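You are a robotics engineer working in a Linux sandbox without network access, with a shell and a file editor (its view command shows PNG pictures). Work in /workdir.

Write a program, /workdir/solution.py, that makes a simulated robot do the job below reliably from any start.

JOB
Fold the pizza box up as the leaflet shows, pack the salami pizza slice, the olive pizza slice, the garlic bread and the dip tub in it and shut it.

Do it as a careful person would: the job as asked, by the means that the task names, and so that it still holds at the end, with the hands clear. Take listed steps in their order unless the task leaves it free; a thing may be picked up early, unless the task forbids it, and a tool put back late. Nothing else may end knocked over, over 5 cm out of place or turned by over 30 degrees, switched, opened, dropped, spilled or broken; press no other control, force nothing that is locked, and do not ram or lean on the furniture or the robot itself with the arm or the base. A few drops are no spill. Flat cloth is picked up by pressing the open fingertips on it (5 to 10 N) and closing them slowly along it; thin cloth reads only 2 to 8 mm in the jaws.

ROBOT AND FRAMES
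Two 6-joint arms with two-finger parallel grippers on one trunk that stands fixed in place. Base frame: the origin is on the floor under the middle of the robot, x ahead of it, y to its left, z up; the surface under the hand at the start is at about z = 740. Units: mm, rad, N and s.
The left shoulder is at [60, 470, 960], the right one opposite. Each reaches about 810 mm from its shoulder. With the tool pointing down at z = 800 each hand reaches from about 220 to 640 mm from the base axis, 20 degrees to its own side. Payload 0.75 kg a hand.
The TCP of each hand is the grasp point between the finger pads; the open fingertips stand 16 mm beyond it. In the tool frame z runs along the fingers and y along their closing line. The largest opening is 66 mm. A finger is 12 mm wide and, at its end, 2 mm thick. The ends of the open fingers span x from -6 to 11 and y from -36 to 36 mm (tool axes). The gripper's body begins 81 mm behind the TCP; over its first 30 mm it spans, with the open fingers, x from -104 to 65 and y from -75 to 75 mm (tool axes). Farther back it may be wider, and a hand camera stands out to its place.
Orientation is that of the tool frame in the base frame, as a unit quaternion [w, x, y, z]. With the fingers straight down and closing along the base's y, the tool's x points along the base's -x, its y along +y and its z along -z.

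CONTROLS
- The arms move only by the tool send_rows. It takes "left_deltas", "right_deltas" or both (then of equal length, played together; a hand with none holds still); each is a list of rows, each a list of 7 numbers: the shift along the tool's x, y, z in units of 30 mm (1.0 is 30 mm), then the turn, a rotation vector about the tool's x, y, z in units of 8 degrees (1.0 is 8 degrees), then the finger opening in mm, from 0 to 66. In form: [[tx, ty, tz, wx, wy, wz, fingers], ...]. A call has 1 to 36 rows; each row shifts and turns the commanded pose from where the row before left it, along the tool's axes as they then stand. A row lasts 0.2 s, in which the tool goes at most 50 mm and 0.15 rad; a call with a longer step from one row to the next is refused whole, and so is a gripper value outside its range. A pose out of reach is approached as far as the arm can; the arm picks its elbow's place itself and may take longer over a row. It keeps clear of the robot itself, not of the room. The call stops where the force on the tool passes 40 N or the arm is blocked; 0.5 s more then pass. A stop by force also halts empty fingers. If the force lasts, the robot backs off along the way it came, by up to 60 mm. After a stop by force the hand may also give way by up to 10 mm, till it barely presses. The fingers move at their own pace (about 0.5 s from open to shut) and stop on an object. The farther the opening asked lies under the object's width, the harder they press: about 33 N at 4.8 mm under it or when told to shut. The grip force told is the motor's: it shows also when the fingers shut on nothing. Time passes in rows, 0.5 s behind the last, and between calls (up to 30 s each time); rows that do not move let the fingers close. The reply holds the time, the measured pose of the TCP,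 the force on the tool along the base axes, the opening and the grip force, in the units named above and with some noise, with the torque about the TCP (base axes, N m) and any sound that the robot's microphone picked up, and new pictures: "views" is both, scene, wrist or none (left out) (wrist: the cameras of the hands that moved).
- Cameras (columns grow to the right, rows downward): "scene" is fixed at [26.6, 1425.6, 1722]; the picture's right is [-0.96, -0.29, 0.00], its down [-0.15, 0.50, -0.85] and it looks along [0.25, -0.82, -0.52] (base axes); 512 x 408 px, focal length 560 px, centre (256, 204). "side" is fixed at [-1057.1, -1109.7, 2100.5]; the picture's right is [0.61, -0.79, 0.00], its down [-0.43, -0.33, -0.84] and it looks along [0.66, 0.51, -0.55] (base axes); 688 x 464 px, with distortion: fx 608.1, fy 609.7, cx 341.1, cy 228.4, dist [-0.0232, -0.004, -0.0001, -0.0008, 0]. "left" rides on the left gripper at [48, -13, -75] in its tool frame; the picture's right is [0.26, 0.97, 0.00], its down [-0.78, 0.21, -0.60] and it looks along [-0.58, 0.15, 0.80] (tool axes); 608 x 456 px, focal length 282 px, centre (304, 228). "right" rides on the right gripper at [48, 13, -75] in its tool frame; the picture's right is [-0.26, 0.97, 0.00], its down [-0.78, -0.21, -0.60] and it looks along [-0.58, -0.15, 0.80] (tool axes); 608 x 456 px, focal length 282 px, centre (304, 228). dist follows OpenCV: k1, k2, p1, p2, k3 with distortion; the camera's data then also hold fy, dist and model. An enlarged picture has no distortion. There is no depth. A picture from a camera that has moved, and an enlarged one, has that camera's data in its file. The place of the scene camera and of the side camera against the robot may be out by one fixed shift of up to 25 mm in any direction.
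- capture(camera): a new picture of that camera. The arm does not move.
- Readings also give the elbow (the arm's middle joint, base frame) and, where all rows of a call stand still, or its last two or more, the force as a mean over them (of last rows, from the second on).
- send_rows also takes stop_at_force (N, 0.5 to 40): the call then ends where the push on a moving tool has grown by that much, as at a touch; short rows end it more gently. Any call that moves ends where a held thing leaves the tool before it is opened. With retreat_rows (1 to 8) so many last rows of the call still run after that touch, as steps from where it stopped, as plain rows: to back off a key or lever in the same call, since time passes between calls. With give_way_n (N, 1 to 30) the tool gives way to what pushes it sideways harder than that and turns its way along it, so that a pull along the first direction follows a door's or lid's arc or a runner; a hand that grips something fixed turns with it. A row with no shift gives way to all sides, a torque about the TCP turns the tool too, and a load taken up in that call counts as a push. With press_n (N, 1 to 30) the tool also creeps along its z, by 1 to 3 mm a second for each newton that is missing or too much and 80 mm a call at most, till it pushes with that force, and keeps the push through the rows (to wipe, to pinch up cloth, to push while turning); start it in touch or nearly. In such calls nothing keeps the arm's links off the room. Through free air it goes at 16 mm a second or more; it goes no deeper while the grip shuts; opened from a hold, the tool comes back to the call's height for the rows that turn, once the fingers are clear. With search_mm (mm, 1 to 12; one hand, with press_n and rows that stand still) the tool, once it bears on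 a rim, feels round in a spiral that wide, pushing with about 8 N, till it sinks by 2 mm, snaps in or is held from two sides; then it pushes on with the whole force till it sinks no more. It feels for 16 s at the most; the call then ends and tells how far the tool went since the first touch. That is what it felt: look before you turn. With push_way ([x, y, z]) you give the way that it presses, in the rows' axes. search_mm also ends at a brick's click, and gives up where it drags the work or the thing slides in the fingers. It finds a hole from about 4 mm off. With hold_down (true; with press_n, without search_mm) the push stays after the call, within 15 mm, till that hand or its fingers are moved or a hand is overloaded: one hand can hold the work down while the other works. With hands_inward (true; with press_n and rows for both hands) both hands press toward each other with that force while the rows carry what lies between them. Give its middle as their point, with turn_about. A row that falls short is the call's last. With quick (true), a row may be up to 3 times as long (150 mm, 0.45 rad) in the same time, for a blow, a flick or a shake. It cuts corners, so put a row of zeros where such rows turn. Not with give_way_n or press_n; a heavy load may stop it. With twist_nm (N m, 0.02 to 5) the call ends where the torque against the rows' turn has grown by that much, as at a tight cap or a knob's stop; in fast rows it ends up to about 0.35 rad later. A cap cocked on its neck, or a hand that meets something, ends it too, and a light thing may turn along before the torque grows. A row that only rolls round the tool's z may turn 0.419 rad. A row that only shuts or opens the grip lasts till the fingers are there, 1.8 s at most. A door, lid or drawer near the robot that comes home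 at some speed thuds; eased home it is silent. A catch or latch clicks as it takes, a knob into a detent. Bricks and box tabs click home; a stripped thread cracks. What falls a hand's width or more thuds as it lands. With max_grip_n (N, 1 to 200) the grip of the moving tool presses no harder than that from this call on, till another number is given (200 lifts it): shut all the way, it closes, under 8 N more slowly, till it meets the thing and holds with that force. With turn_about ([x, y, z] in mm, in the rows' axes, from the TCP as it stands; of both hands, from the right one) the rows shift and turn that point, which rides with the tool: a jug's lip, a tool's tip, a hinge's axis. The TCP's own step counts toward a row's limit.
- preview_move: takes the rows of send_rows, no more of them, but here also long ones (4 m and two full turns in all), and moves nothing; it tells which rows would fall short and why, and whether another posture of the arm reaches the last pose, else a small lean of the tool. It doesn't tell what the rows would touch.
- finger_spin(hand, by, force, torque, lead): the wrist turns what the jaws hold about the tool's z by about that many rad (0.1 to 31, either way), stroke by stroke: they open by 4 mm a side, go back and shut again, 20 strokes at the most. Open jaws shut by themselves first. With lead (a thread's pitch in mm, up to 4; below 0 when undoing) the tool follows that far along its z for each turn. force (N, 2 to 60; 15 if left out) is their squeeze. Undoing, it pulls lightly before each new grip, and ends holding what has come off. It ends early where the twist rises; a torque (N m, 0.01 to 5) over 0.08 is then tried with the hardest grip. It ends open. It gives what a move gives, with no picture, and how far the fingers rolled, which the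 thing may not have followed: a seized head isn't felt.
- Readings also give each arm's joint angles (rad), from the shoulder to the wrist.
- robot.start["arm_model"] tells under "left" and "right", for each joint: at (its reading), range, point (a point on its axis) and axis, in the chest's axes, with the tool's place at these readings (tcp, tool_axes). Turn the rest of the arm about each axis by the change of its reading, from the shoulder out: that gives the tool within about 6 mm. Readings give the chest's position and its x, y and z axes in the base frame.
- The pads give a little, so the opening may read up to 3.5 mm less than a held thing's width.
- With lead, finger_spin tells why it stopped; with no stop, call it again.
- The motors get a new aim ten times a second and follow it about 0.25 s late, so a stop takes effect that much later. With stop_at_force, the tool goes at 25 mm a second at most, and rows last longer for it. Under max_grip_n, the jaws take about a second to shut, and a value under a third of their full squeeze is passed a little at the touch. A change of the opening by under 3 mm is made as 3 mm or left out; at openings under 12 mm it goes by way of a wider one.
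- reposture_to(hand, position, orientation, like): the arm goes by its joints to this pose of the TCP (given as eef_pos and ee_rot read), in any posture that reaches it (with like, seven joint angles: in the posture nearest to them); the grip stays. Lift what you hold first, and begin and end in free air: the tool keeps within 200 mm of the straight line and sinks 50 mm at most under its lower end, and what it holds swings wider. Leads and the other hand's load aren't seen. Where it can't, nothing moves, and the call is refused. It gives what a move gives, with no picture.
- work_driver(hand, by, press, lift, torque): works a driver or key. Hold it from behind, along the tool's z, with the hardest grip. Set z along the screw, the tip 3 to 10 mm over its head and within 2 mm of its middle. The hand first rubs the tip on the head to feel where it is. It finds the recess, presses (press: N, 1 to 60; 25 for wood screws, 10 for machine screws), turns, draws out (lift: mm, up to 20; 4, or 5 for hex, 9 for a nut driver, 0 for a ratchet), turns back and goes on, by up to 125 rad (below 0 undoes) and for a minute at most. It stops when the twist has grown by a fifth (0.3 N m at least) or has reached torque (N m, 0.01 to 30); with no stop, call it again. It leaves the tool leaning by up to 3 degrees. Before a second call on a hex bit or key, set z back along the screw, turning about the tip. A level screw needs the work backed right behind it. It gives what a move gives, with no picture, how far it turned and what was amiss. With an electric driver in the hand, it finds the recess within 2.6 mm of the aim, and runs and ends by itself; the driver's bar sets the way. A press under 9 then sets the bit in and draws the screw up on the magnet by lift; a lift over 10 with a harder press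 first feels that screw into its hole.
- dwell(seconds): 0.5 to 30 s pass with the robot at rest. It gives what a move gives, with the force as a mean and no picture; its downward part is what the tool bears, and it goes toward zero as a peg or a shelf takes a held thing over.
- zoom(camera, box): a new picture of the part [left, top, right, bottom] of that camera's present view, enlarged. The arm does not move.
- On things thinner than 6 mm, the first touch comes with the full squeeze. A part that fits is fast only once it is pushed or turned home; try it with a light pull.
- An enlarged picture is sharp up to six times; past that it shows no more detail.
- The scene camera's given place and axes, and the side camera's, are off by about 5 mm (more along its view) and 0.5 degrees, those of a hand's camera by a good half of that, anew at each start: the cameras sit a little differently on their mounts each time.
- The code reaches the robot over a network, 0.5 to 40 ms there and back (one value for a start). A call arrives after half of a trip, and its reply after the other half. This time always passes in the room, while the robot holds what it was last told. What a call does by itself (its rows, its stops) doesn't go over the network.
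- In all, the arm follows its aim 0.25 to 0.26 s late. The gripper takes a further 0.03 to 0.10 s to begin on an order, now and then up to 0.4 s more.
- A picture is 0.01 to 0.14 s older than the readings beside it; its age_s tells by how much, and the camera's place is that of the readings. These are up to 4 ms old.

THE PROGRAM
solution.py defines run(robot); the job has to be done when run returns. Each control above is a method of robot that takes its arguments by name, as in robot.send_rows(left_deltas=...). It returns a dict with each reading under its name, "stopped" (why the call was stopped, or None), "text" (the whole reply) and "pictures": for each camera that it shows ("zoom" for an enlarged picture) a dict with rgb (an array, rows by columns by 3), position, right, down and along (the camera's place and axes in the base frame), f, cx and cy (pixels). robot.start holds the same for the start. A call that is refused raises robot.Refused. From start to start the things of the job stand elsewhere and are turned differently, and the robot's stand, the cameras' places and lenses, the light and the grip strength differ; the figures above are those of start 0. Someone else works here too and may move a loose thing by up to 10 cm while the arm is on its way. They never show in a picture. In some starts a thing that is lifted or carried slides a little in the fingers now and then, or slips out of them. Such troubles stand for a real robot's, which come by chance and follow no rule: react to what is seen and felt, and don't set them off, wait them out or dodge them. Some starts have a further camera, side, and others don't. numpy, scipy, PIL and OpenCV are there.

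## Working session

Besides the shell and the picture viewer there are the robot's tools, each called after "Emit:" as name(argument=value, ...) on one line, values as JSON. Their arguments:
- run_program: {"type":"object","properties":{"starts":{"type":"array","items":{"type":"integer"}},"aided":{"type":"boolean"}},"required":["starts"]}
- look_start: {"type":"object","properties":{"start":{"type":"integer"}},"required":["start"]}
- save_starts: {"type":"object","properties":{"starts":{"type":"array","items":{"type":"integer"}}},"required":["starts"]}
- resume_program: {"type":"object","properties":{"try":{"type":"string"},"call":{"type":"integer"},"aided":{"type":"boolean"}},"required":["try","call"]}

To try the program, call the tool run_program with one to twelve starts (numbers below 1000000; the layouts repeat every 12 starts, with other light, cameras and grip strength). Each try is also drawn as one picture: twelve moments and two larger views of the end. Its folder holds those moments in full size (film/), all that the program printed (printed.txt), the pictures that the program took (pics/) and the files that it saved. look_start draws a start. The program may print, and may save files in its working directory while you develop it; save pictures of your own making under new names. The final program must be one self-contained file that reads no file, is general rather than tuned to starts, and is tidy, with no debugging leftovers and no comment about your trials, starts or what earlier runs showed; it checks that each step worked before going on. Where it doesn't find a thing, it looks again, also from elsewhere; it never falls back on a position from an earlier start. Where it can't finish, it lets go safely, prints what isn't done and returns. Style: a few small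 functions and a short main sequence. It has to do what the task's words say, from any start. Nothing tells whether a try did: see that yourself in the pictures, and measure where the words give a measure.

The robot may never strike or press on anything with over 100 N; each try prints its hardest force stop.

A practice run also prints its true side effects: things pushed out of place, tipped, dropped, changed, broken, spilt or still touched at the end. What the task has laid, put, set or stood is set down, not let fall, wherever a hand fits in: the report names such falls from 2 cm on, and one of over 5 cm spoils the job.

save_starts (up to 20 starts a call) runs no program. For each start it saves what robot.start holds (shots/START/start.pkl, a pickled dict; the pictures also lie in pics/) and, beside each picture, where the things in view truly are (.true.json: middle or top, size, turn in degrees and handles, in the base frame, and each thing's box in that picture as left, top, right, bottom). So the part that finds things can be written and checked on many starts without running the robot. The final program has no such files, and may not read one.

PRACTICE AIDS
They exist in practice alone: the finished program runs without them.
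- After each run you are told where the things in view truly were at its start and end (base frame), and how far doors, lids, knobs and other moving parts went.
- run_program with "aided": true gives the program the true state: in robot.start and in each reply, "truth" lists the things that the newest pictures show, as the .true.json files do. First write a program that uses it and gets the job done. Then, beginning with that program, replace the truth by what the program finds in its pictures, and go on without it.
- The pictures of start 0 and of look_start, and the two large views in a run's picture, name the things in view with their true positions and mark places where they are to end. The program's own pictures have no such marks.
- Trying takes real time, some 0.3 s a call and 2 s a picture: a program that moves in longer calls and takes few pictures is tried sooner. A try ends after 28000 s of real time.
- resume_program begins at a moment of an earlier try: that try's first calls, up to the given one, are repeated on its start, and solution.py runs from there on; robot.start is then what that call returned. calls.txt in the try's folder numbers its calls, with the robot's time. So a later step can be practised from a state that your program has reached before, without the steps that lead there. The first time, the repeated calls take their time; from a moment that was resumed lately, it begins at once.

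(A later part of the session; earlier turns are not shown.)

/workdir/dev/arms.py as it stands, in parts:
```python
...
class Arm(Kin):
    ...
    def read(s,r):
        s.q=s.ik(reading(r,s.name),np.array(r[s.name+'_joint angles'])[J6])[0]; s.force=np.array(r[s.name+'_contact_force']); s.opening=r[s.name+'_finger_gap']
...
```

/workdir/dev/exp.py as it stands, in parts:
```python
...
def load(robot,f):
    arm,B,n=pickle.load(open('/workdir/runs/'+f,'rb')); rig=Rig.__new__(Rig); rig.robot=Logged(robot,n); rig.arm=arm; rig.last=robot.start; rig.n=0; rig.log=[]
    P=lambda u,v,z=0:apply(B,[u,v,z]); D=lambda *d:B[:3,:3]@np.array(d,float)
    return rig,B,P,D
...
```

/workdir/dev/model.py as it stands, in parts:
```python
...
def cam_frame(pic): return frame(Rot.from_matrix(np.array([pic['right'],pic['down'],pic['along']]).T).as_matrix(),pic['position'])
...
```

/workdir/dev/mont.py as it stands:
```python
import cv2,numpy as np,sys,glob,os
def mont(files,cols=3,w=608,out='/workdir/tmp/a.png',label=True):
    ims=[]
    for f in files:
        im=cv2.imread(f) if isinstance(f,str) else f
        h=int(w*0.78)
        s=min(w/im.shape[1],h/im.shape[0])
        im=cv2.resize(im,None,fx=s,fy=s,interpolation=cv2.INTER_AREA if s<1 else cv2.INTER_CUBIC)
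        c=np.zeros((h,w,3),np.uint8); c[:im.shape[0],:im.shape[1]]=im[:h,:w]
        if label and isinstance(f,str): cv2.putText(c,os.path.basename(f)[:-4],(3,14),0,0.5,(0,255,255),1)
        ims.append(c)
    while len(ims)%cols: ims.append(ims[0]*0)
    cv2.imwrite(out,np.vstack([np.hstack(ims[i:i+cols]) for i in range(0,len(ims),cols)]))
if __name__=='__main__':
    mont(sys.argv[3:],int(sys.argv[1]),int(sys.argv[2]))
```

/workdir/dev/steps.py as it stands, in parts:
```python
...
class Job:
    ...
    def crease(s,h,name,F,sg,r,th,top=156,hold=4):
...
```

View /workdir/tmp/a.png

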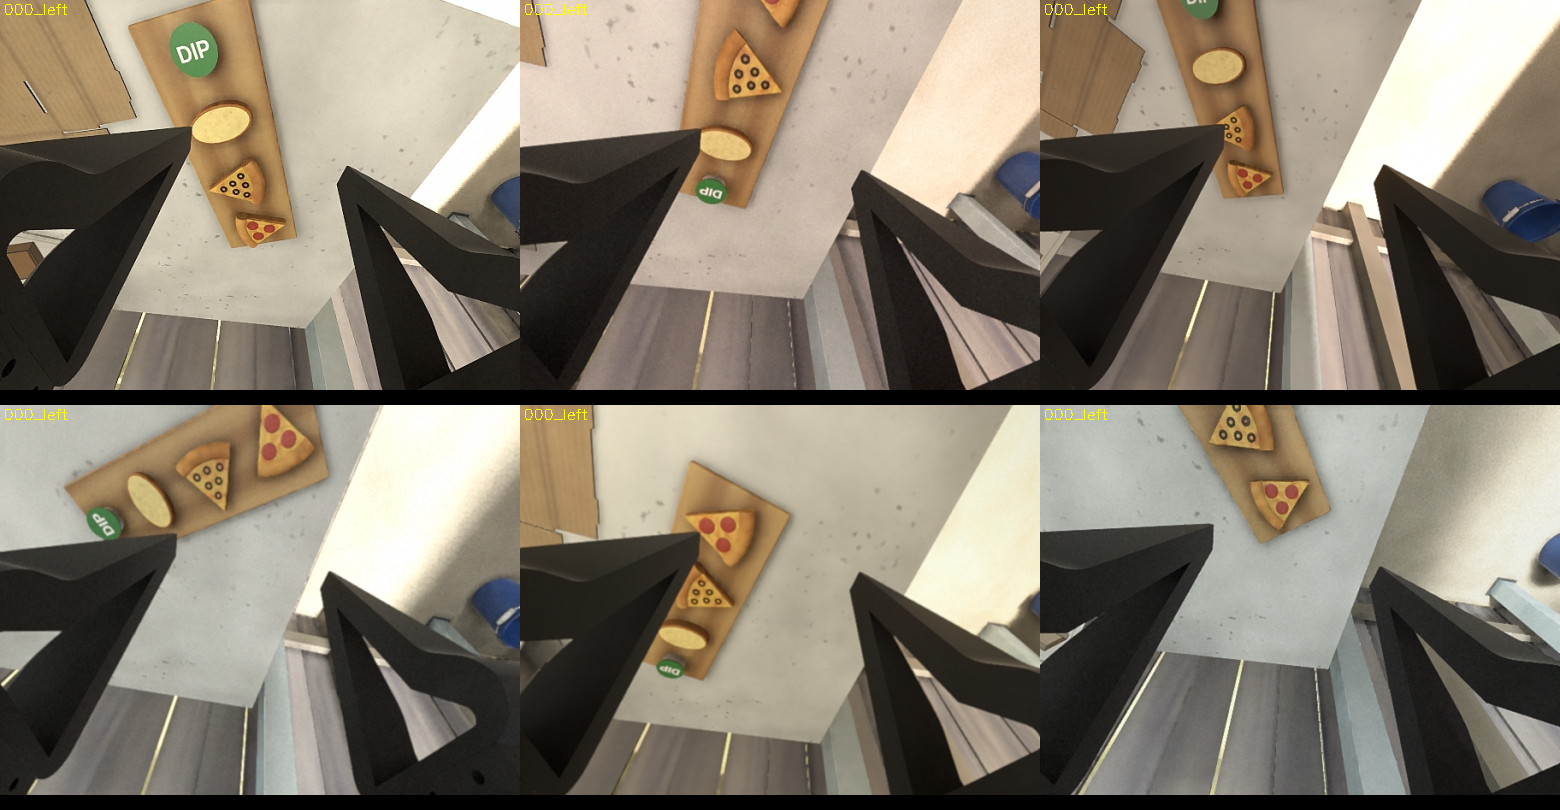

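```bash
mkdir -p /workdir/src; cd /workdir; cat > src/a_core.py <<'EOF'
"""Folds the pizza box as the leaflet shows, packs the four foods in it and shuts it.

Lengths are in mm and angles in degrees, except for the joints (rad).  The box's frame has its origin under the
middle of its floor, x toward the robot ("near"), y toward the lid ("back") and z up.
"""
from collections import namedtuple
from itertools import product

import cv2
import numpy as np
from numpy.linalg import inv, norm
from scipy.optimize import least_squares
from scipy.spatial.transform import Rotation

TABLE = 740
CARD = 3                    # thickness of the card
OPEN = 66                   # widest opening of the fingers
TIP = (2, 0, 18)            # the end of the shut fingers, in the tool's frame
X, Y, Z = np.eye(3)


class NotDone(Exception):
    """A step could not be finished."""


# ---------------------------------------------------------------- frames

def sin(degrees):
    return np.sin(np.radians(degrees))


def cos(degrees):
    return np.cos(np.radians(degrees))


def unit(v):
    return np.asarray(v, float) / norm(v, axis=-1, keepdims=True)


def rotation(vector):
    return Rotation.from_rotvec(vector, degrees=True).as_matrix()


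def rotation_vector(T):
    return Rotation.from_matrix(T[:3, :3]).as_rotvec(degrees=True)


def frame(axes, origin):
    T = np.eye(4)
    T[:3, :3], T[:3, 3] = axes, origin
    return T


def shift(x=0, y=0, z=0):
    return frame(np.eye(3), (x, y, z))


def turn(axis, degrees, point=(0, 0, 0)):
    R = rotation(unit(axis) * degrees)
    return frame(R, point - R @ point)


def nudge(d):
    """The frame of a shift and a rotation vector, given as six numbers."""
    return frame(rotation(d[3:]), d[:3])


def six(T):
    return np.r_[T[:3, 3], rotation_vector(T)]


def apply(T, points):
    return np.asarray(points, float) @ T[:3, :3].T + T[:3, 3]


def on_table(x, y, yaw=180):
    return shift(x, y, TABLE) @ turn(Z, yaw)


def tool(place, along, closing, at=TIP):
    """The tool's pose with its point `at` on `place` and the fingers pointing `along`."""
    z = unit(along)
    y = unit(closing - z * (z @ closing))
    R = np.c_[np.cross(y, z), y, z]
    return frame(R, place - R @ at)


def between(A, B, step=20, degrees=6):
    """Poses that take the fingertips straight from A to B."""
    a, b, spin = apply(A, TIP), apply(B, TIP), rotation_vector(inv(A) @ B)
    n = int(max(norm(b - a) / step, norm(spin) / degrees)) + 1
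    turned = [(t, A[:3, :3] @ rotation(spin * t)) for t in ramp(0, 1, n)]
    return [frame(R, a + t * (b - a) - R @ TIP) for t, R in turned]


def ramp(start, end, n):
    return np.linspace(start, end, n + 1)[1:]


EOF
cat > src/b_model.py <<'EOF'
# ---------------------------------------------------------------- the shape of the box

def mirrored(half):
    return [(-x, y) for x, y in half[::-1]]


def make_panels():
    """For each panel of the flat blank: the panel it hangs on, a point and the axis of its crease, and its outline."""
    halves = {'floor': (None, (0, 0), X, [(96.5, -101.7), (96.5, 101.7)]),
              'front': ('floor', (0, -101.7), -X, [(98.2, -151.1), (98.2, -101.7)]),
              'wall top': ('front', (0, -149.6), -X, [(94.2, -156.4), (94.2, -151.1)]),
              'inner wall': ('wall top', (0, -156.4), -X,
                             [(36, -204), (38, -207.2), (68, -207.2), (70, -204), (90.8, -204), (94, -156.4)]),
              'back': ('floor', (0, 101.7), X, [(96.8, 101.7), (96.8, 151.3)]),
              'lid': ('back', (0, 149.8), X, [(93.3, 151.3), (93.3, 344.5)]),
              'lid flap': ('lid', (0, 343), X, [(87.8, 344.5), (76, 383.5)])}
    panels = {name: (*hinge, half + mirrored(half)) for name, (*hinge, half) in halves.items()}
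    side = [(96.5, -99.7), (144.8, -99.7), (144.8, 99.7), (96.5, 99.7)]
    front_ear = [(100.5, -159.5), (132.8, -159.5), (142.8, -139.5), (142.8, -99.7), (100.5, -99.7)]
    back_ear = [(100.5, 99.7), (142.8, 99.7), (142.8, 135), (132.8, 153.7), (100.5, 153.7)]
    wing = [(93.3, 156), (102, 159), (111.8, 166), (122, 181), (132.4, 200), (132.4, 321.7), (93.3, 337)]
    for s, end, place in ((1, 'near', list), (-1, 'far', mirrored)):
        panels[end + ' side'] = ('floor', (s * 96.5, 0), -s * Y, place(side))
        panels[end + ' front ear'] = (end + ' side', (0, -98.2), -X, place(front_ear))
        panels[end + ' back ear'] = (end + ' side', (0, 98.2), X, place(back_ear))
        panels[end + ' wing'] = ('lid', (s * 91.7, 0), -s * Y, place(wing))
    return panels


def make_rims():
    """Points along the edges of both faces of each panel: place, direction and the panel's number."""
    rims = []
    for k, (*_, outline) in enumerate(PANELS.values()):
        for a, b in zip(np.array(outline), np.roll(outline, -1, 0)):
            n = int(norm(b - a) / 5)
            rims += [(*(a + (b - a) * (i + .5) / n), z, *unit(b - a), 0, k) for i in range(n) for z in (0, CARD)]
    rims = np.array(rims)
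    return rims[:, :3], rims[:, 3:6], rims[:, 6].astype(int)


def make_sheet():
    """A map of the flat blank, two cells to the mm: bit k is set where panel k lies."""
    sheet = np.zeros((1600, 1600), np.int32)
    for k, (*_, outline) in enumerate(PANELS.values()):
        sheet |= cv2.fillPoly(np.zeros_like(sheet), [np.int32(np.array(outline) * 2 + 800.5)], 1 << k)
    return sheet


def panel_frames(angles):
    """Where each panel of the flat blank has gone when the creases are bent by these angles."""
    frames = {None: np.eye(4)}
    for name, (parent, point, axis, _) in PANELS.items():
        frames[name] = frames[parent] @ turn(axis, angles[name], (*point, CARD / 2))
    return {name: frames[name] for name in PANELS}


def hangs_on(name):
    return [] if name is None else [name] + hangs_on(PANELS[name][0])


PANELS = make_panels()
RIM_POINTS, RIM_DIRECTIONS, RIM_PANELS = make_rims()
SHEET = make_sheet()
MOVED_BY = np.array([[crease in hangs_on(name) for crease in PANELS] for name in PANELS])


EOF
cat > src/c_vision.py <<'EOF'
# ---------------------------------------------------------------- seeing the box

Fit = namedtuple('Fit', 'box angles hits misses weight')


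class View:
    """A hand camera's picture, sorted into card (1), table (-1) and anything else (0)."""

    def __init__(self, picture, camera):
        self.camera, self.f = camera, picture['f']
        self.centre = np.array([picture['cx'], picture['cy']]) - .5
        rgb = cv2.GaussianBlur(picture['rgb'].astype('f4'), (0, 0), .7) + 6
        white = (rgb[..., 0] < 1.5 * rgb[..., 2]) & (rgb.max(2) > 100) & (rgb.max(2) < 255)
        self.rgb = rgb / (np.median(rgb[white], 0) if white.any() else 200)
        self.warmth = np.log(self.rgb[..., 0] / self.rgb[..., 2])
        bright = self.rgb.max(2)
        self.kind = ((self.warmth > .33) & (bright > .24)).astype('f4') - ((self.warmth < .25) & (bright > .45))

    def project(self, points):
        """Pixels of points that are given in the camera's frame."""
        return self.centre + self.f * points[..., :2] / np.maximum(points[..., 2:], 1)

    def sample(self, image, pixels):
        x, y = np.float32(pixels[..., 0]), np.float32(pixels[..., 1])
        return cv2.remap(image, x, y, cv2.INTER_LINEAR)


def meets_card(frames, eye, targets):
    """Which rays from the eye through the targets meet a panel."""
    hit = np.zeros(len(targets), bool)
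    for k, back in enumerate(inv(frames)):
        start, rays = apply(back, eye), (targets - eye) @ back[:3, :3].T
        for face in (0, CARD):
            t = (face - start[2]) / (rays[:, 2] + 1e-9)
            x, y = np.clip((start[:2] + t[:, None] * rays[:, :2]) * 2 + 800.5, 0, 1599).astype(int).T
            hit |= (t > 0) & (SHEET[y, x] >> k & 1 > 0)
    return hit


def silhouette(view, box, angles):
    """Points of the box's outline as the camera would see it, the outward way at each, and their panels."""
    frames = np.array(list(panel_frames(angles).values()))
    eye = inv(box) @ view.camera
    points = np.einsum('nij,nj->ni', frames[RIM_PANELS, :3, :3], RIM_POINTS) + frames[RIM_PANELS, :3, 3]
    along = np.einsum('nij,nj->ni', frames[RIM_PANELS, :3, :3], RIM_DIRECTIONS)
    rays = points - eye[:3, 3]
    across = unit(np.cross(rays, along))
    pixel = across * norm(rays, axis=1, keepdims=True) / view.f
    hit = {k: meets_card(frames, eye[:3, 3], points + k * pixel) for k in (-5, -1, 1, 5)}
    side = np.int8(hit[-1] & hit[-5] & ~hit[1] & ~hit[5]) - np.int8(hit[1] & hit[5] & ~hit[-1] & ~hit[-5])
    keep = (side != 0) & (rays @ eye[:3, 2] > 40)
    return points[keep], (across * side[:, None])[keep], RIM_PANELS[keep]


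def search(view, box, angles, reach, swing, step):
    """The score and pose of the best place for the box within `reach` mm and `swing` degrees of the guess."""
    points, outward, _ = silhouette(view, box, angles)
    if len(points) < 20:
        return -np.inf, box
    steps = np.arange(-(reach // step), reach // step + 1) * step
    shifts = np.array([(x, y, 0) for x in steps for y in steps])
    to_camera, best = inv(view.camera) @ box, []
    for yaw in np.linspace(-swing, swing, int(swing * 3 / step) * 2 + 1):
        kinds = []
        for side in (-1, 1):
            seen = apply(to_camera @ turn(Z, yaw), points[::2] + side * step * outward[::2])
            kinds.append(view.sample(view.kind, view.project(seen + (shifts @ to_camera[:3, :3].T)[:, None])))
        scores = np.minimum(kinds[0], -kinds[1]).sum(1) - .02 * norm(shifts, axis=1)
        best.append((scores.max(), box @ shift(*shifts[scores.argmax()]) @ turn(Z, yaw)))
    return max(best, key=lambda found: found[0])


def find_edges(view, pixels, normals, reach):
    """How far along each normal the card gives way to the table (nan: nowhere), and whether that place is in view."""
    offsets = np.arange(-reach - 3, reach + 4)
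    lines = pixels[:, None] + normals[:, None] * offsets[:, None]
    kind, blue = view.sample(view.kind, lines), view.sample(view.rgb[..., 2], lines)
    rise = (blue[:, 4:-2] - blue[:, 2:-4]) / (blue[:, 6:] + .05)
    rise *= (kind[:, :-6] > .3) & (kind[:, 6:] < -.3)
    k = np.clip((rise * np.exp(-(offsets[3:-3] / reach) ** 2)).argmax(1), 1, 2 * reach - 1)
    before, top, after = (rise[np.arange(len(k)), k + i] for i in (-1, 0, 1))
    found = k - reach + np.clip(.5 * (before - after) / np.minimum(before - 2 * top + after, -1e-6), -.5, .5)
    return np.where(top > .06, found, np.nan), (abs(kind[:, [reach - 2, reach + 8]]) > .5).all(1)


def crease_levers(angles, points, gradients, panels):
    """How each measured edge moves for a degree at each crease."""
    columns = []
    for T, (_, point, axis, _) in zip(panel_frames(angles).values(), PANELS.values()):
        columns.append(np.cross(points - apply(T, (*point, CARD / 2)), gradients) @ (T[:3, :3] @ axis))
    return np.radians(np.transpose(columns)) * MOVED_BY[panels]


def refine(view, box, angles, spread, reaches):
    """Fits the box's pose and creases to the edges in the picture; `spread` tells how far each may be off."""
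    change, prior = np.zeros(len(spread)), np.diag(1 / np.square(spread))
    fit = Fit(box, angles, 0, 0, None)
    for reach in reaches:
        points, outward, panels = silhouette(view, fit.box, fit.angles)
        if len(points) < 20:
            return Fit(box, angles, 0, 0, None)
        to_camera = inv(view.camera) @ fit.box
        seen = apply(to_camera, points)
        planes = outward @ to_camera[:3, :3].T
        off, visible = find_edges(view, view.project(seen), unit(planes[:, :2]), reach)
        gradients = outward * (view.f / seen[:, 2] / norm(planes[:, :2], axis=1))[:, None]
        rows = np.c_[gradients, np.radians(np.cross(points, gradients)),
                     crease_levers(fit.angles, points, gradients, panels)][np.isfinite(off)]
        errors, step, scale = off[np.isfinite(off)], np.zeros(len(spread)), max(reach / 4, 1)
        for wide in (3, 1.5, 1):
            weights = .25 / (scale * (1 + ((errors - rows @ step) / (wide * scale)) ** 2)) ** 2
            weight = rows.T @ (rows * weights[:, None])
            step = np.linalg.solve(weight + prior, rows.T @ (weights * errors) - prior @ change)
        change += step
        hit = abs(off) < 2.5
        fit = Fit(fit.box @ nudge(step[:6]), dict(zip(PANELS, change[6:] + list(angles.values()))),
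                  hit.sum(), (visible & ~hit).sum(), weight[:6, :6])
    return fit


def locate(view, box, options, reach=40, swing=8, sure=True):
    """The box near the guess, with its creases near one of the `options`, or None if the picture doesn't show it.

    With `sure` the camera's pose is trusted, so that the box is known to lie flat at the table's height.
    """
    step = 10 if sure else 20
    spread = [15, 15, *((1.2, .25, .25) if sure else (20, 4, 4)), 5]
    spread += [8 if np.ptp([o[name] for o in options]) else 1.5 if options[0][name] else .1 for name in PANELS]
    found = sorted(((*search(view, box, o, reach, swing, step), o) for o in options), key=lambda f: -f[0])
    reaches = (24, 16, 10, 6, 4, 4) if sure else (40, 32, 24, 16, 10, 6, 4, 4)
    fit = max((refine(view, B, o, spread, reaches) for _, B, o in found[:4]), key=lambda f: f.hits - 2 * f.misses)
    return fit if fit.hits >= 40 and fit.misses < .35 * fit.hits else None


EOF
cat > tmp/t1.py <<'EOF'
import sys,pickle,time; sys.path.insert(0,'dev')
exec(''.join(open(f'src/{n}.py').read() for n in ('a_core','b_model','c_vision')))
from an2 import truth_frame
from model import cam_frame
FLAT={n:0. for n in PANELS}
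for i in range(12):
    r=pickle.load(open(f'shots/{i}/start.pkl','rb')); pic=r['pictures']['right']; t=time.time()
    v=View(pic,cam_frame(pic)); f=locate(v,on_table(400,-130),[FLAT],260,60,False)
    print(i,None if f is None else (f.box[:3,3].round(),round(np.degrees(np.arctan2(f.box[1,0],f.box[0,0]))%360),f.hits,f.misses),round(time.time()-t,2),np.round(pic['position']))
EOF
python3 tmp/t1.py
```

```text
0 (array([409., -46., 723.]), 201, np.int64(382), np.int64(7)) 0.67 [ 242.    4. 1118.]
1 (array([ 394., -124.,  738.]), 179, np.int64(320), np.int64(4)) 0.57 [ 242.    4. 1055.]
2 (array([391., -52., 742.]), 157, np.int64(234), np.int64(12)) 0.6 [ 242.   25. 1018.]
3 None 0.69 [ 302.  -31. 1048.]
4 (array([ 425., -137.,  728.]), 160, np.int64(344), np.int64(47)) 0.75 [ 238.  -28. 1148.]
5 None 0.7 [ 242.  -16. 1111.]
6 (array([ 438., -333.,  741.]), 188, np.int64(236), np.int64(0)) 0.59 [ 296.  -66. 1050.]
7 (array([349., -72., 733.]), 175, np.int64(179), np.int64(2)) 0.76 [ 297.  -63. 1090.]
8 (array([396., -14., 737.]), 186, np.int64(221), np.int64(30)) 0.76 [ 242.   17. 1018.]
9 None 0.77 [ 243.   -6. 1118.]
10 None 0.77 [ 303.  -32. 1072.]
11 (array([ 470., -107.,  741.]), 175, np.int64(124), np.int64(28)) 0.75 [ 239.  -36. 1115.]
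```

```bash
cd /workdir; ls; ls src dev tmp; wc -l src/* dev/*
```

```text
dev
pics
runs
shots
solution.py
src
start0
tmp
dev:
__pycache__
an1.py
an2.py
an3.py
an4.py
arms.py
base0.py
coll.py
exp.py
kin.py
model.py
mont.py
proxy.py
steps.py
top.py

src:
a_core.py
b_model.py
c_vision.py

tmp:
a.png
b.png
close.py
k.py
kp.py
poses.pkl
push.py
reach.py
reach2.py
reach3.py
reach4.py
t1.py
     99 src/a_core.py
     66 src/b_model.py
    134 src/c_vision.py
      0 dev/__pycache__
     22 dev/an1.py
     69 dev/an2.py
     28 dev/an3.py
     27 dev/an4.py
    107 dev/arms.py
     18 dev/base0.py
     29 dev/coll.py
     38 dev/exp.py
     35 dev/kin.py
     53 dev/model.py
     15 dev/mont.py
      8 dev/proxy.py
    141 dev/steps.py
     17 dev/top.py
    906 total
```

```bash
cd /workdir; cat src/a_core.py src/b_model.py src/c_vision.py
```

```text
"""Folds the pizza box as the leaflet shows, packs the four foods in it and shuts it.

Lengths are in mm and angles in degrees, except for the joints (rad).  The box's frame has its origin under the
middle of its floor, x toward the robot ("near"), y toward the lid ("back") and z up.
"""
from collections import namedtuple
from itertools import product

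import cv2
import numpy as np
from numpy.linalg import inv, norm
from scipy.optimize import least_squares
from scipy.spatial.transform import Rotation

TABLE = 740
CARD = 3                    # thickness of the card
OPEN = 66                   # widest opening of the fingers
TIP = (2, 0, 18)            # the end of the shut fingers, in the tool's frame
X, Y, Z = np.eye(3)


class NotDone(Exception):
    """A step could not be finished."""


# ---------------------------------------------------------------- frames

def sin(degrees):
    return np.sin(np.radians(degrees))


def cos(degrees):
    return np.cos(np.radians(degrees))


def unit(v):
    return np.asarray(v, float) / norm(v, axis=-1, keepdims=True)


def rotation(vector):
    return Rotation.from_rotvec(vector, degrees=True).as_matrix()


def rotation_vector(T):
    return Rotation.from_matrix(T[:3, :3]).as_rotvec(degrees=True)


def frame(axes, origin):
    T = np.eye(4)
    T[:3, :3], T[:3, 3] = axes, origin
    return T


def shift(x=0, y=0, z=0):
    return frame(np.eye(3), (x, y, z))


def turn(axis, degrees, point=(0, 0, 0)):
    R = rotation(unit(axis) * degrees)
    return frame(R, point - R @ point)


def nudge(d):
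    """The frame of a shift and a rotation vector, given as six numbers."""
    return frame(rotation(d[3:]), d[:3])


def six(T):
    return np.r_[T[:3, 3], rotation_vector(T)]


def apply(T, points):
    return np.asarray(points, float) @ T[:3, :3].T + T[:3, 3]


def on_table(x, y, yaw=180):
    return shift(x, y, TABLE) @ turn(Z, yaw)


def tool(place, along, closing, at=TIP):
    """The tool's pose with its point `at` on `place` and the fingers pointing `along`."""
    z = unit(along)
    y = unit(closing - z * (z @ closing))
    R = np.c_[np.cross(y, z), y, z]
    return frame(R, place - R @ at)


def between(A, B, step=20, degrees=6):
    """Poses that take the fingertips straight from A to B."""
    a, b, spin = apply(A, TIP), apply(B, TIP), rotation_vector(inv(A) @ B)
    n = int(max(norm(b - a) / step, norm(spin) / degrees)) + 1
    turned = [(t, A[:3, :3] @ rotation(spin * t)) for t in ramp(0, 1, n)]
    return [frame(R, a + t * (b - a) - R @ TIP) for t, R in turned]


def ramp(start, end, n):
    return np.linspace(start, end, n + 1)[1:]


# ---------------------------------------------------------------- the shape of the box

def mirrored(half):
    return [(-x, y) for x, y in half[::-1]]


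def make_panels():
    """For each panel of the flat blank: the panel it hangs on, a point and the axis of its crease, and its outline."""
    halves = {'floor': (None, (0, 0), X, [(96.5, -101.7), (96.5, 101.7)]),
              'front': ('floor', (0, -101.7), -X, [(98.2, -151.1), (98.2, -101.7)]),
              'wall top': ('front', (0, -149.6), -X, [(94.2, -156.4), (94.2, -151.1)]),
              'inner wall': ('wall top', (0, -156.4), -X,
                             [(36, -204), (38, -207.2), (68, -207.2), (70, -204), (90.8, -204), (94, -156.4)]),
              'back': ('floor', (0, 101.7), X, [(96.8, 101.7), (96.8, 151.3)]),
              'lid': ('back', (0, 149.8), X, [(93.3, 151.3), (93.3, 344.5)]),
              'lid flap': ('lid', (0, 343), X, [(87.8, 344.5), (76, 383.5)])}
    panels = {name: (*hinge, half + mirrored(half)) for name, (*hinge, half) in halves.items()}
    side = [(96.5, -99.7), (144.8, -99.7), (144.8, 99.7), (96.5, 99.7)]
    front_ear = [(100.5, -159.5), (132.8, -159.5), (142.8, -139.5), (142.8, -99.7), (100.5, -99.7)]
    back_ear = [(100.5, 99.7), (142.8, 99.7), (142.8, 135), (132.8, 153.7), (100.5, 153.7)]
    wing = [(93.3, 156), (102, 159), (111.8, 166), (122, 181), (132.4, 200), (132.4, 321.7), (93.3, 337)]
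    for s, end, place in ((1, 'near', list), (-1, 'far', mirrored)):
        panels[end + ' side'] = ('floor', (s * 96.5, 0), -s * Y, place(side))
        panels[end + ' front ear'] = (end + ' side', (0, -98.2), -X, place(front_ear))
        panels[end + ' back ear'] = (end + ' side', (0, 98.2), X, place(back_ear))
        panels[end + ' wing'] = ('lid', (s * 91.7, 0), -s * Y, place(wing))
    return panels


def make_rims():
    """Points along the edges of both faces of each panel: place, direction and the panel's number."""
    rims = []
    for k, (*_, outline) in enumerate(PANELS.values()):
        for a, b in zip(np.array(outline), np.roll(outline, -1, 0)):
            n = int(norm(b - a) / 5)
            rims += [(*(a + (b - a) * (i + .5) / n), z, *unit(b - a), 0, k) for i in range(n) for z in (0, CARD)]
    rims = np.array(rims)
    return rims[:, :3], rims[:, 3:6], rims[:, 6].astype(int)


def make_sheet():
    """A map of the flat blank, two cells to the mm: bit k is set where panel k lies."""
    sheet = np.zeros((1600, 1600), np.int32)
    for k, (*_, outline) in enumerate(PANELS.values()):
        sheet |= cv2.fillPoly(np.zeros_like(sheet), [np.int32(np.array(outline) * 2 + 800.5)], 1 << k)
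    return sheet


def panel_frames(angles):
    """Where each panel of the flat blank has gone when the creases are bent by these angles."""
    frames = {None: np.eye(4)}
    for name, (parent, point, axis, _) in PANELS.items():
        frames[name] = frames[parent] @ turn(axis, angles[name], (*point, CARD / 2))
    return {name: frames[name] for name in PANELS}


def hangs_on(name):
    return [] if name is None else [name] + hangs_on(PANELS[name][0])


PANELS = make_panels()
RIM_POINTS, RIM_DIRECTIONS, RIM_PANELS = make_rims()
SHEET = make_sheet()
MOVED_BY = np.array([[crease in hangs_on(name) for crease in PANELS] for name in PANELS])


# ---------------------------------------------------------------- seeing the box

Fit = namedtuple('Fit', 'box angles hits misses weight')


class View:
    """A hand camera's picture, sorted into card (1), table (-1) and anything else (0)."""

    def __init__(self, picture, camera):
        self.camera, self.f = camera, picture['f']
        self.centre = np.array([picture['cx'], picture['cy']]) - .5
        rgb = cv2.GaussianBlur(picture['rgb'].astype('f4'), (0, 0), .7) + 6
        white = (rgb[..., 0] < 1.5 * rgb[..., 2]) & (rgb.max(2) > 100) & (rgb.max(2) < 255)
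        self.rgb = rgb / (np.median(rgb[white], 0) if white.any() else 200)
        self.warmth = np.log(self.rgb[..., 0] / self.rgb[..., 2])
        bright = self.rgb.max(2)
        self.kind = ((self.warmth > .33) & (bright > .24)).astype('f4') - ((self.warmth < .25) & (bright > .45))

    def project(self, points):
        """Pixels of points that are given in the camera's frame."""
        return self.centre + self.f * points[..., :2] / np.maximum(points[..., 2:], 1)

    def sample(self, image, pixels):
        x, y = np.float32(pixels[..., 0]), np.float32(pixels[..., 1])
        return cv2.remap(image, x, y, cv2.INTER_LINEAR)


def meets_card(frames, eye, targets):
    """Which rays from the eye through the targets meet a panel."""
    hit = np.zeros(len(targets), bool)
    for k, back in enumerate(inv(frames)):
        start, rays = apply(back, eye), (targets - eye) @ back[:3, :3].T
        for face in (0, CARD):
            t = (face - start[2]) / (rays[:, 2] + 1e-9)
            x, y = np.clip((start[:2] + t[:, None] * rays[:, :2]) * 2 + 800.5, 0, 1599).astype(int).T
            hit |= (t > 0) & (SHEET[y, x] >> k & 1 > 0)
    return hit


def silhouette(view, box, angles):
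    """Points of the box's outline as the camera would see it, the outward way at each, and their panels."""
    frames = np.array(list(panel_frames(angles).values()))
    eye = inv(box) @ view.camera
    points = np.einsum('nij,nj->ni', frames[RIM_PANELS, :3, :3], RIM_POINTS) + frames[RIM_PANELS, :3, 3]
    along = np.einsum('nij,nj->ni', frames[RIM_PANELS, :3, :3], RIM_DIRECTIONS)
    rays = points - eye[:3, 3]
    across = unit(np.cross(rays, along))
    pixel = across * norm(rays, axis=1, keepdims=True) / view.f
    hit = {k: meets_card(frames, eye[:3, 3], points + k * pixel) for k in (-5, -1, 1, 5)}
    side = np.int8(hit[-1] & hit[-5] & ~hit[1] & ~hit[5]) - np.int8(hit[1] & hit[5] & ~hit[-1] & ~hit[-5])
    keep = (side != 0) & (rays @ eye[:3, 2] > 40)
    return points[keep], (across * side[:, None])[keep], RIM_PANELS[keep]


def search(view, box, angles, reach, swing, step):
    """The score and pose of the best place for the box within `reach` mm and `swing` degrees of the guess."""
    points, outward, _ = silhouette(view, box, angles)
    if len(points) < 20:
        return -np.inf, box
    steps = np.arange(-(reach // step), reach // step + 1) * step
    shifts = np.array([(x, y, 0) for x in steps for y in steps])
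    to_camera, best = inv(view.camera) @ box, []
    for yaw in np.linspace(-swing, swing, int(swing * 3 / step) * 2 + 1):
        kinds = []
        for side in (-1, 1):
            seen = apply(to_camera @ turn(Z, yaw), points[::2] + side * step * outward[::2])
            kinds.append(view.sample(view.kind, view.project(seen + (shifts @ to_camera[:3, :3].T)[:, None])))
        scores = np.minimum(kinds[0], -kinds[1]).sum(1) - .02 * norm(shifts, axis=1)
        best.append((scores.max(), box @ shift(*shifts[scores.argmax()]) @ turn(Z, yaw)))
    return max(best, key=lambda found: found[0])


def find_edges(view, pixels, normals, reach):
    """How far along each normal the card gives way to the table (nan: nowhere), and whether that place is in view."""
    offsets = np.arange(-reach - 3, reach + 4)
    lines = pixels[:, None] + normals[:, None] * offsets[:, None]
    kind, blue = view.sample(view.kind, lines), view.sample(view.rgb[..., 2], lines)
    rise = (blue[:, 4:-2] - blue[:, 2:-4]) / (blue[:, 6:] + .05)
    rise *= (kind[:, :-6] > .3) & (kind[:, 6:] < -.3)
    k = np.clip((rise * np.exp(-(offsets[3:-3] / reach) ** 2)).argmax(1), 1, 2 * reach - 1)
    before, top, after = (rise[np.arange(len(k)), k + i] for i in (-1, 0, 1))
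    found = k - reach + np.clip(.5 * (before - after) / np.minimum(before - 2 * top + after, -1e-6), -.5, .5)
    return np.where(top > .06, found, np.nan), (abs(kind[:, [reach - 2, reach + 8]]) > .5).all(1)


def crease_levers(angles, points, gradients, panels):
    """How each measured edge moves for a degree at each crease."""
    columns = []
    for T, (_, point, axis, _) in zip(panel_frames(angles).values(), PANELS.values()):
        columns.append(np.cross(points - apply(T, (*point, CARD / 2)), gradients) @ (T[:3, :3] @ axis))
    return np.radians(np.transpose(columns)) * MOVED_BY[panels]


def refine(view, box, angles, spread, reaches):
    """Fits the box's pose and creases to the edges in the picture; `spread` tells how far each may be off."""
    change, prior = np.zeros(len(spread)), np.diag(1 / np.square(spread))
    fit = Fit(box, angles, 0, 0, None)
    for reach in reaches:
        points, outward, panels = silhouette(view, fit.box, fit.angles)
        if len(points) < 20:
            return Fit(box, angles, 0, 0, None)
        to_camera = inv(view.camera) @ fit.box
        seen = apply(to_camera, points)
        planes = outward @ to_camera[:3, :3].T
        off, visible = find_edges(view, view.project(seen), unit(planes[:, :2]), reach)
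        gradients = outward * (view.f / seen[:, 2] / norm(planes[:, :2], axis=1))[:, None]
        rows = np.c_[gradients, np.radians(np.cross(points, gradients)),
                     crease_levers(fit.angles, points, gradients, panels)][np.isfinite(off)]
        errors, step, scale = off[np.isfinite(off)], np.zeros(len(spread)), max(reach / 4, 1)
        for wide in (3, 1.5, 1):
            weights = .25 / (scale * (1 + ((errors - rows @ step) / (wide * scale)) ** 2)) ** 2
            weight = rows.T @ (rows * weights[:, None])
            step = np.linalg.solve(weight + prior, rows.T @ (weights * errors) - prior @ change)
        change += step
        hit = abs(off) < 2.5
        fit = Fit(fit.box @ nudge(step[:6]), dict(zip(PANELS, change[6:] + list(angles.values()))),
                  hit.sum(), (visible & ~hit).sum(), weight[:6, :6])
    return fit


def locate(view, box, options, reach=40, swing=8, sure=True):
    """The box near the guess, with its creases near one of the `options`, or None if the picture doesn't show it.

    With `sure` the camera's pose is trusted, so that the box is known to lie flat at the table's height.
    """
    step = 10 if sure else 20
    spread = [15, 15, *((1.2, .25, .25) if sure else (20, 4, 4)), 5]
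    spread += [8 if np.ptp([o[name] for o in options]) else 1.5 if options[0][name] else .1 for name in PANELS]
    found = sorted(((*search(view, box, o, reach, swing, step), o) for o in options), key=lambda f: -f[0])
    reaches = (24, 16, 10, 6, 4, 4) if sure else (40, 32, 24, 16, 10, 6, 4, 4)
    fit = max((refine(view, B, o, spread, reaches) for _, B, o in found[:4]), key=lambda f: f.hits - 2 * f.misses)
    return fit if fit.hits >= 40 and fit.misses < .35 * fit.hits else None
```

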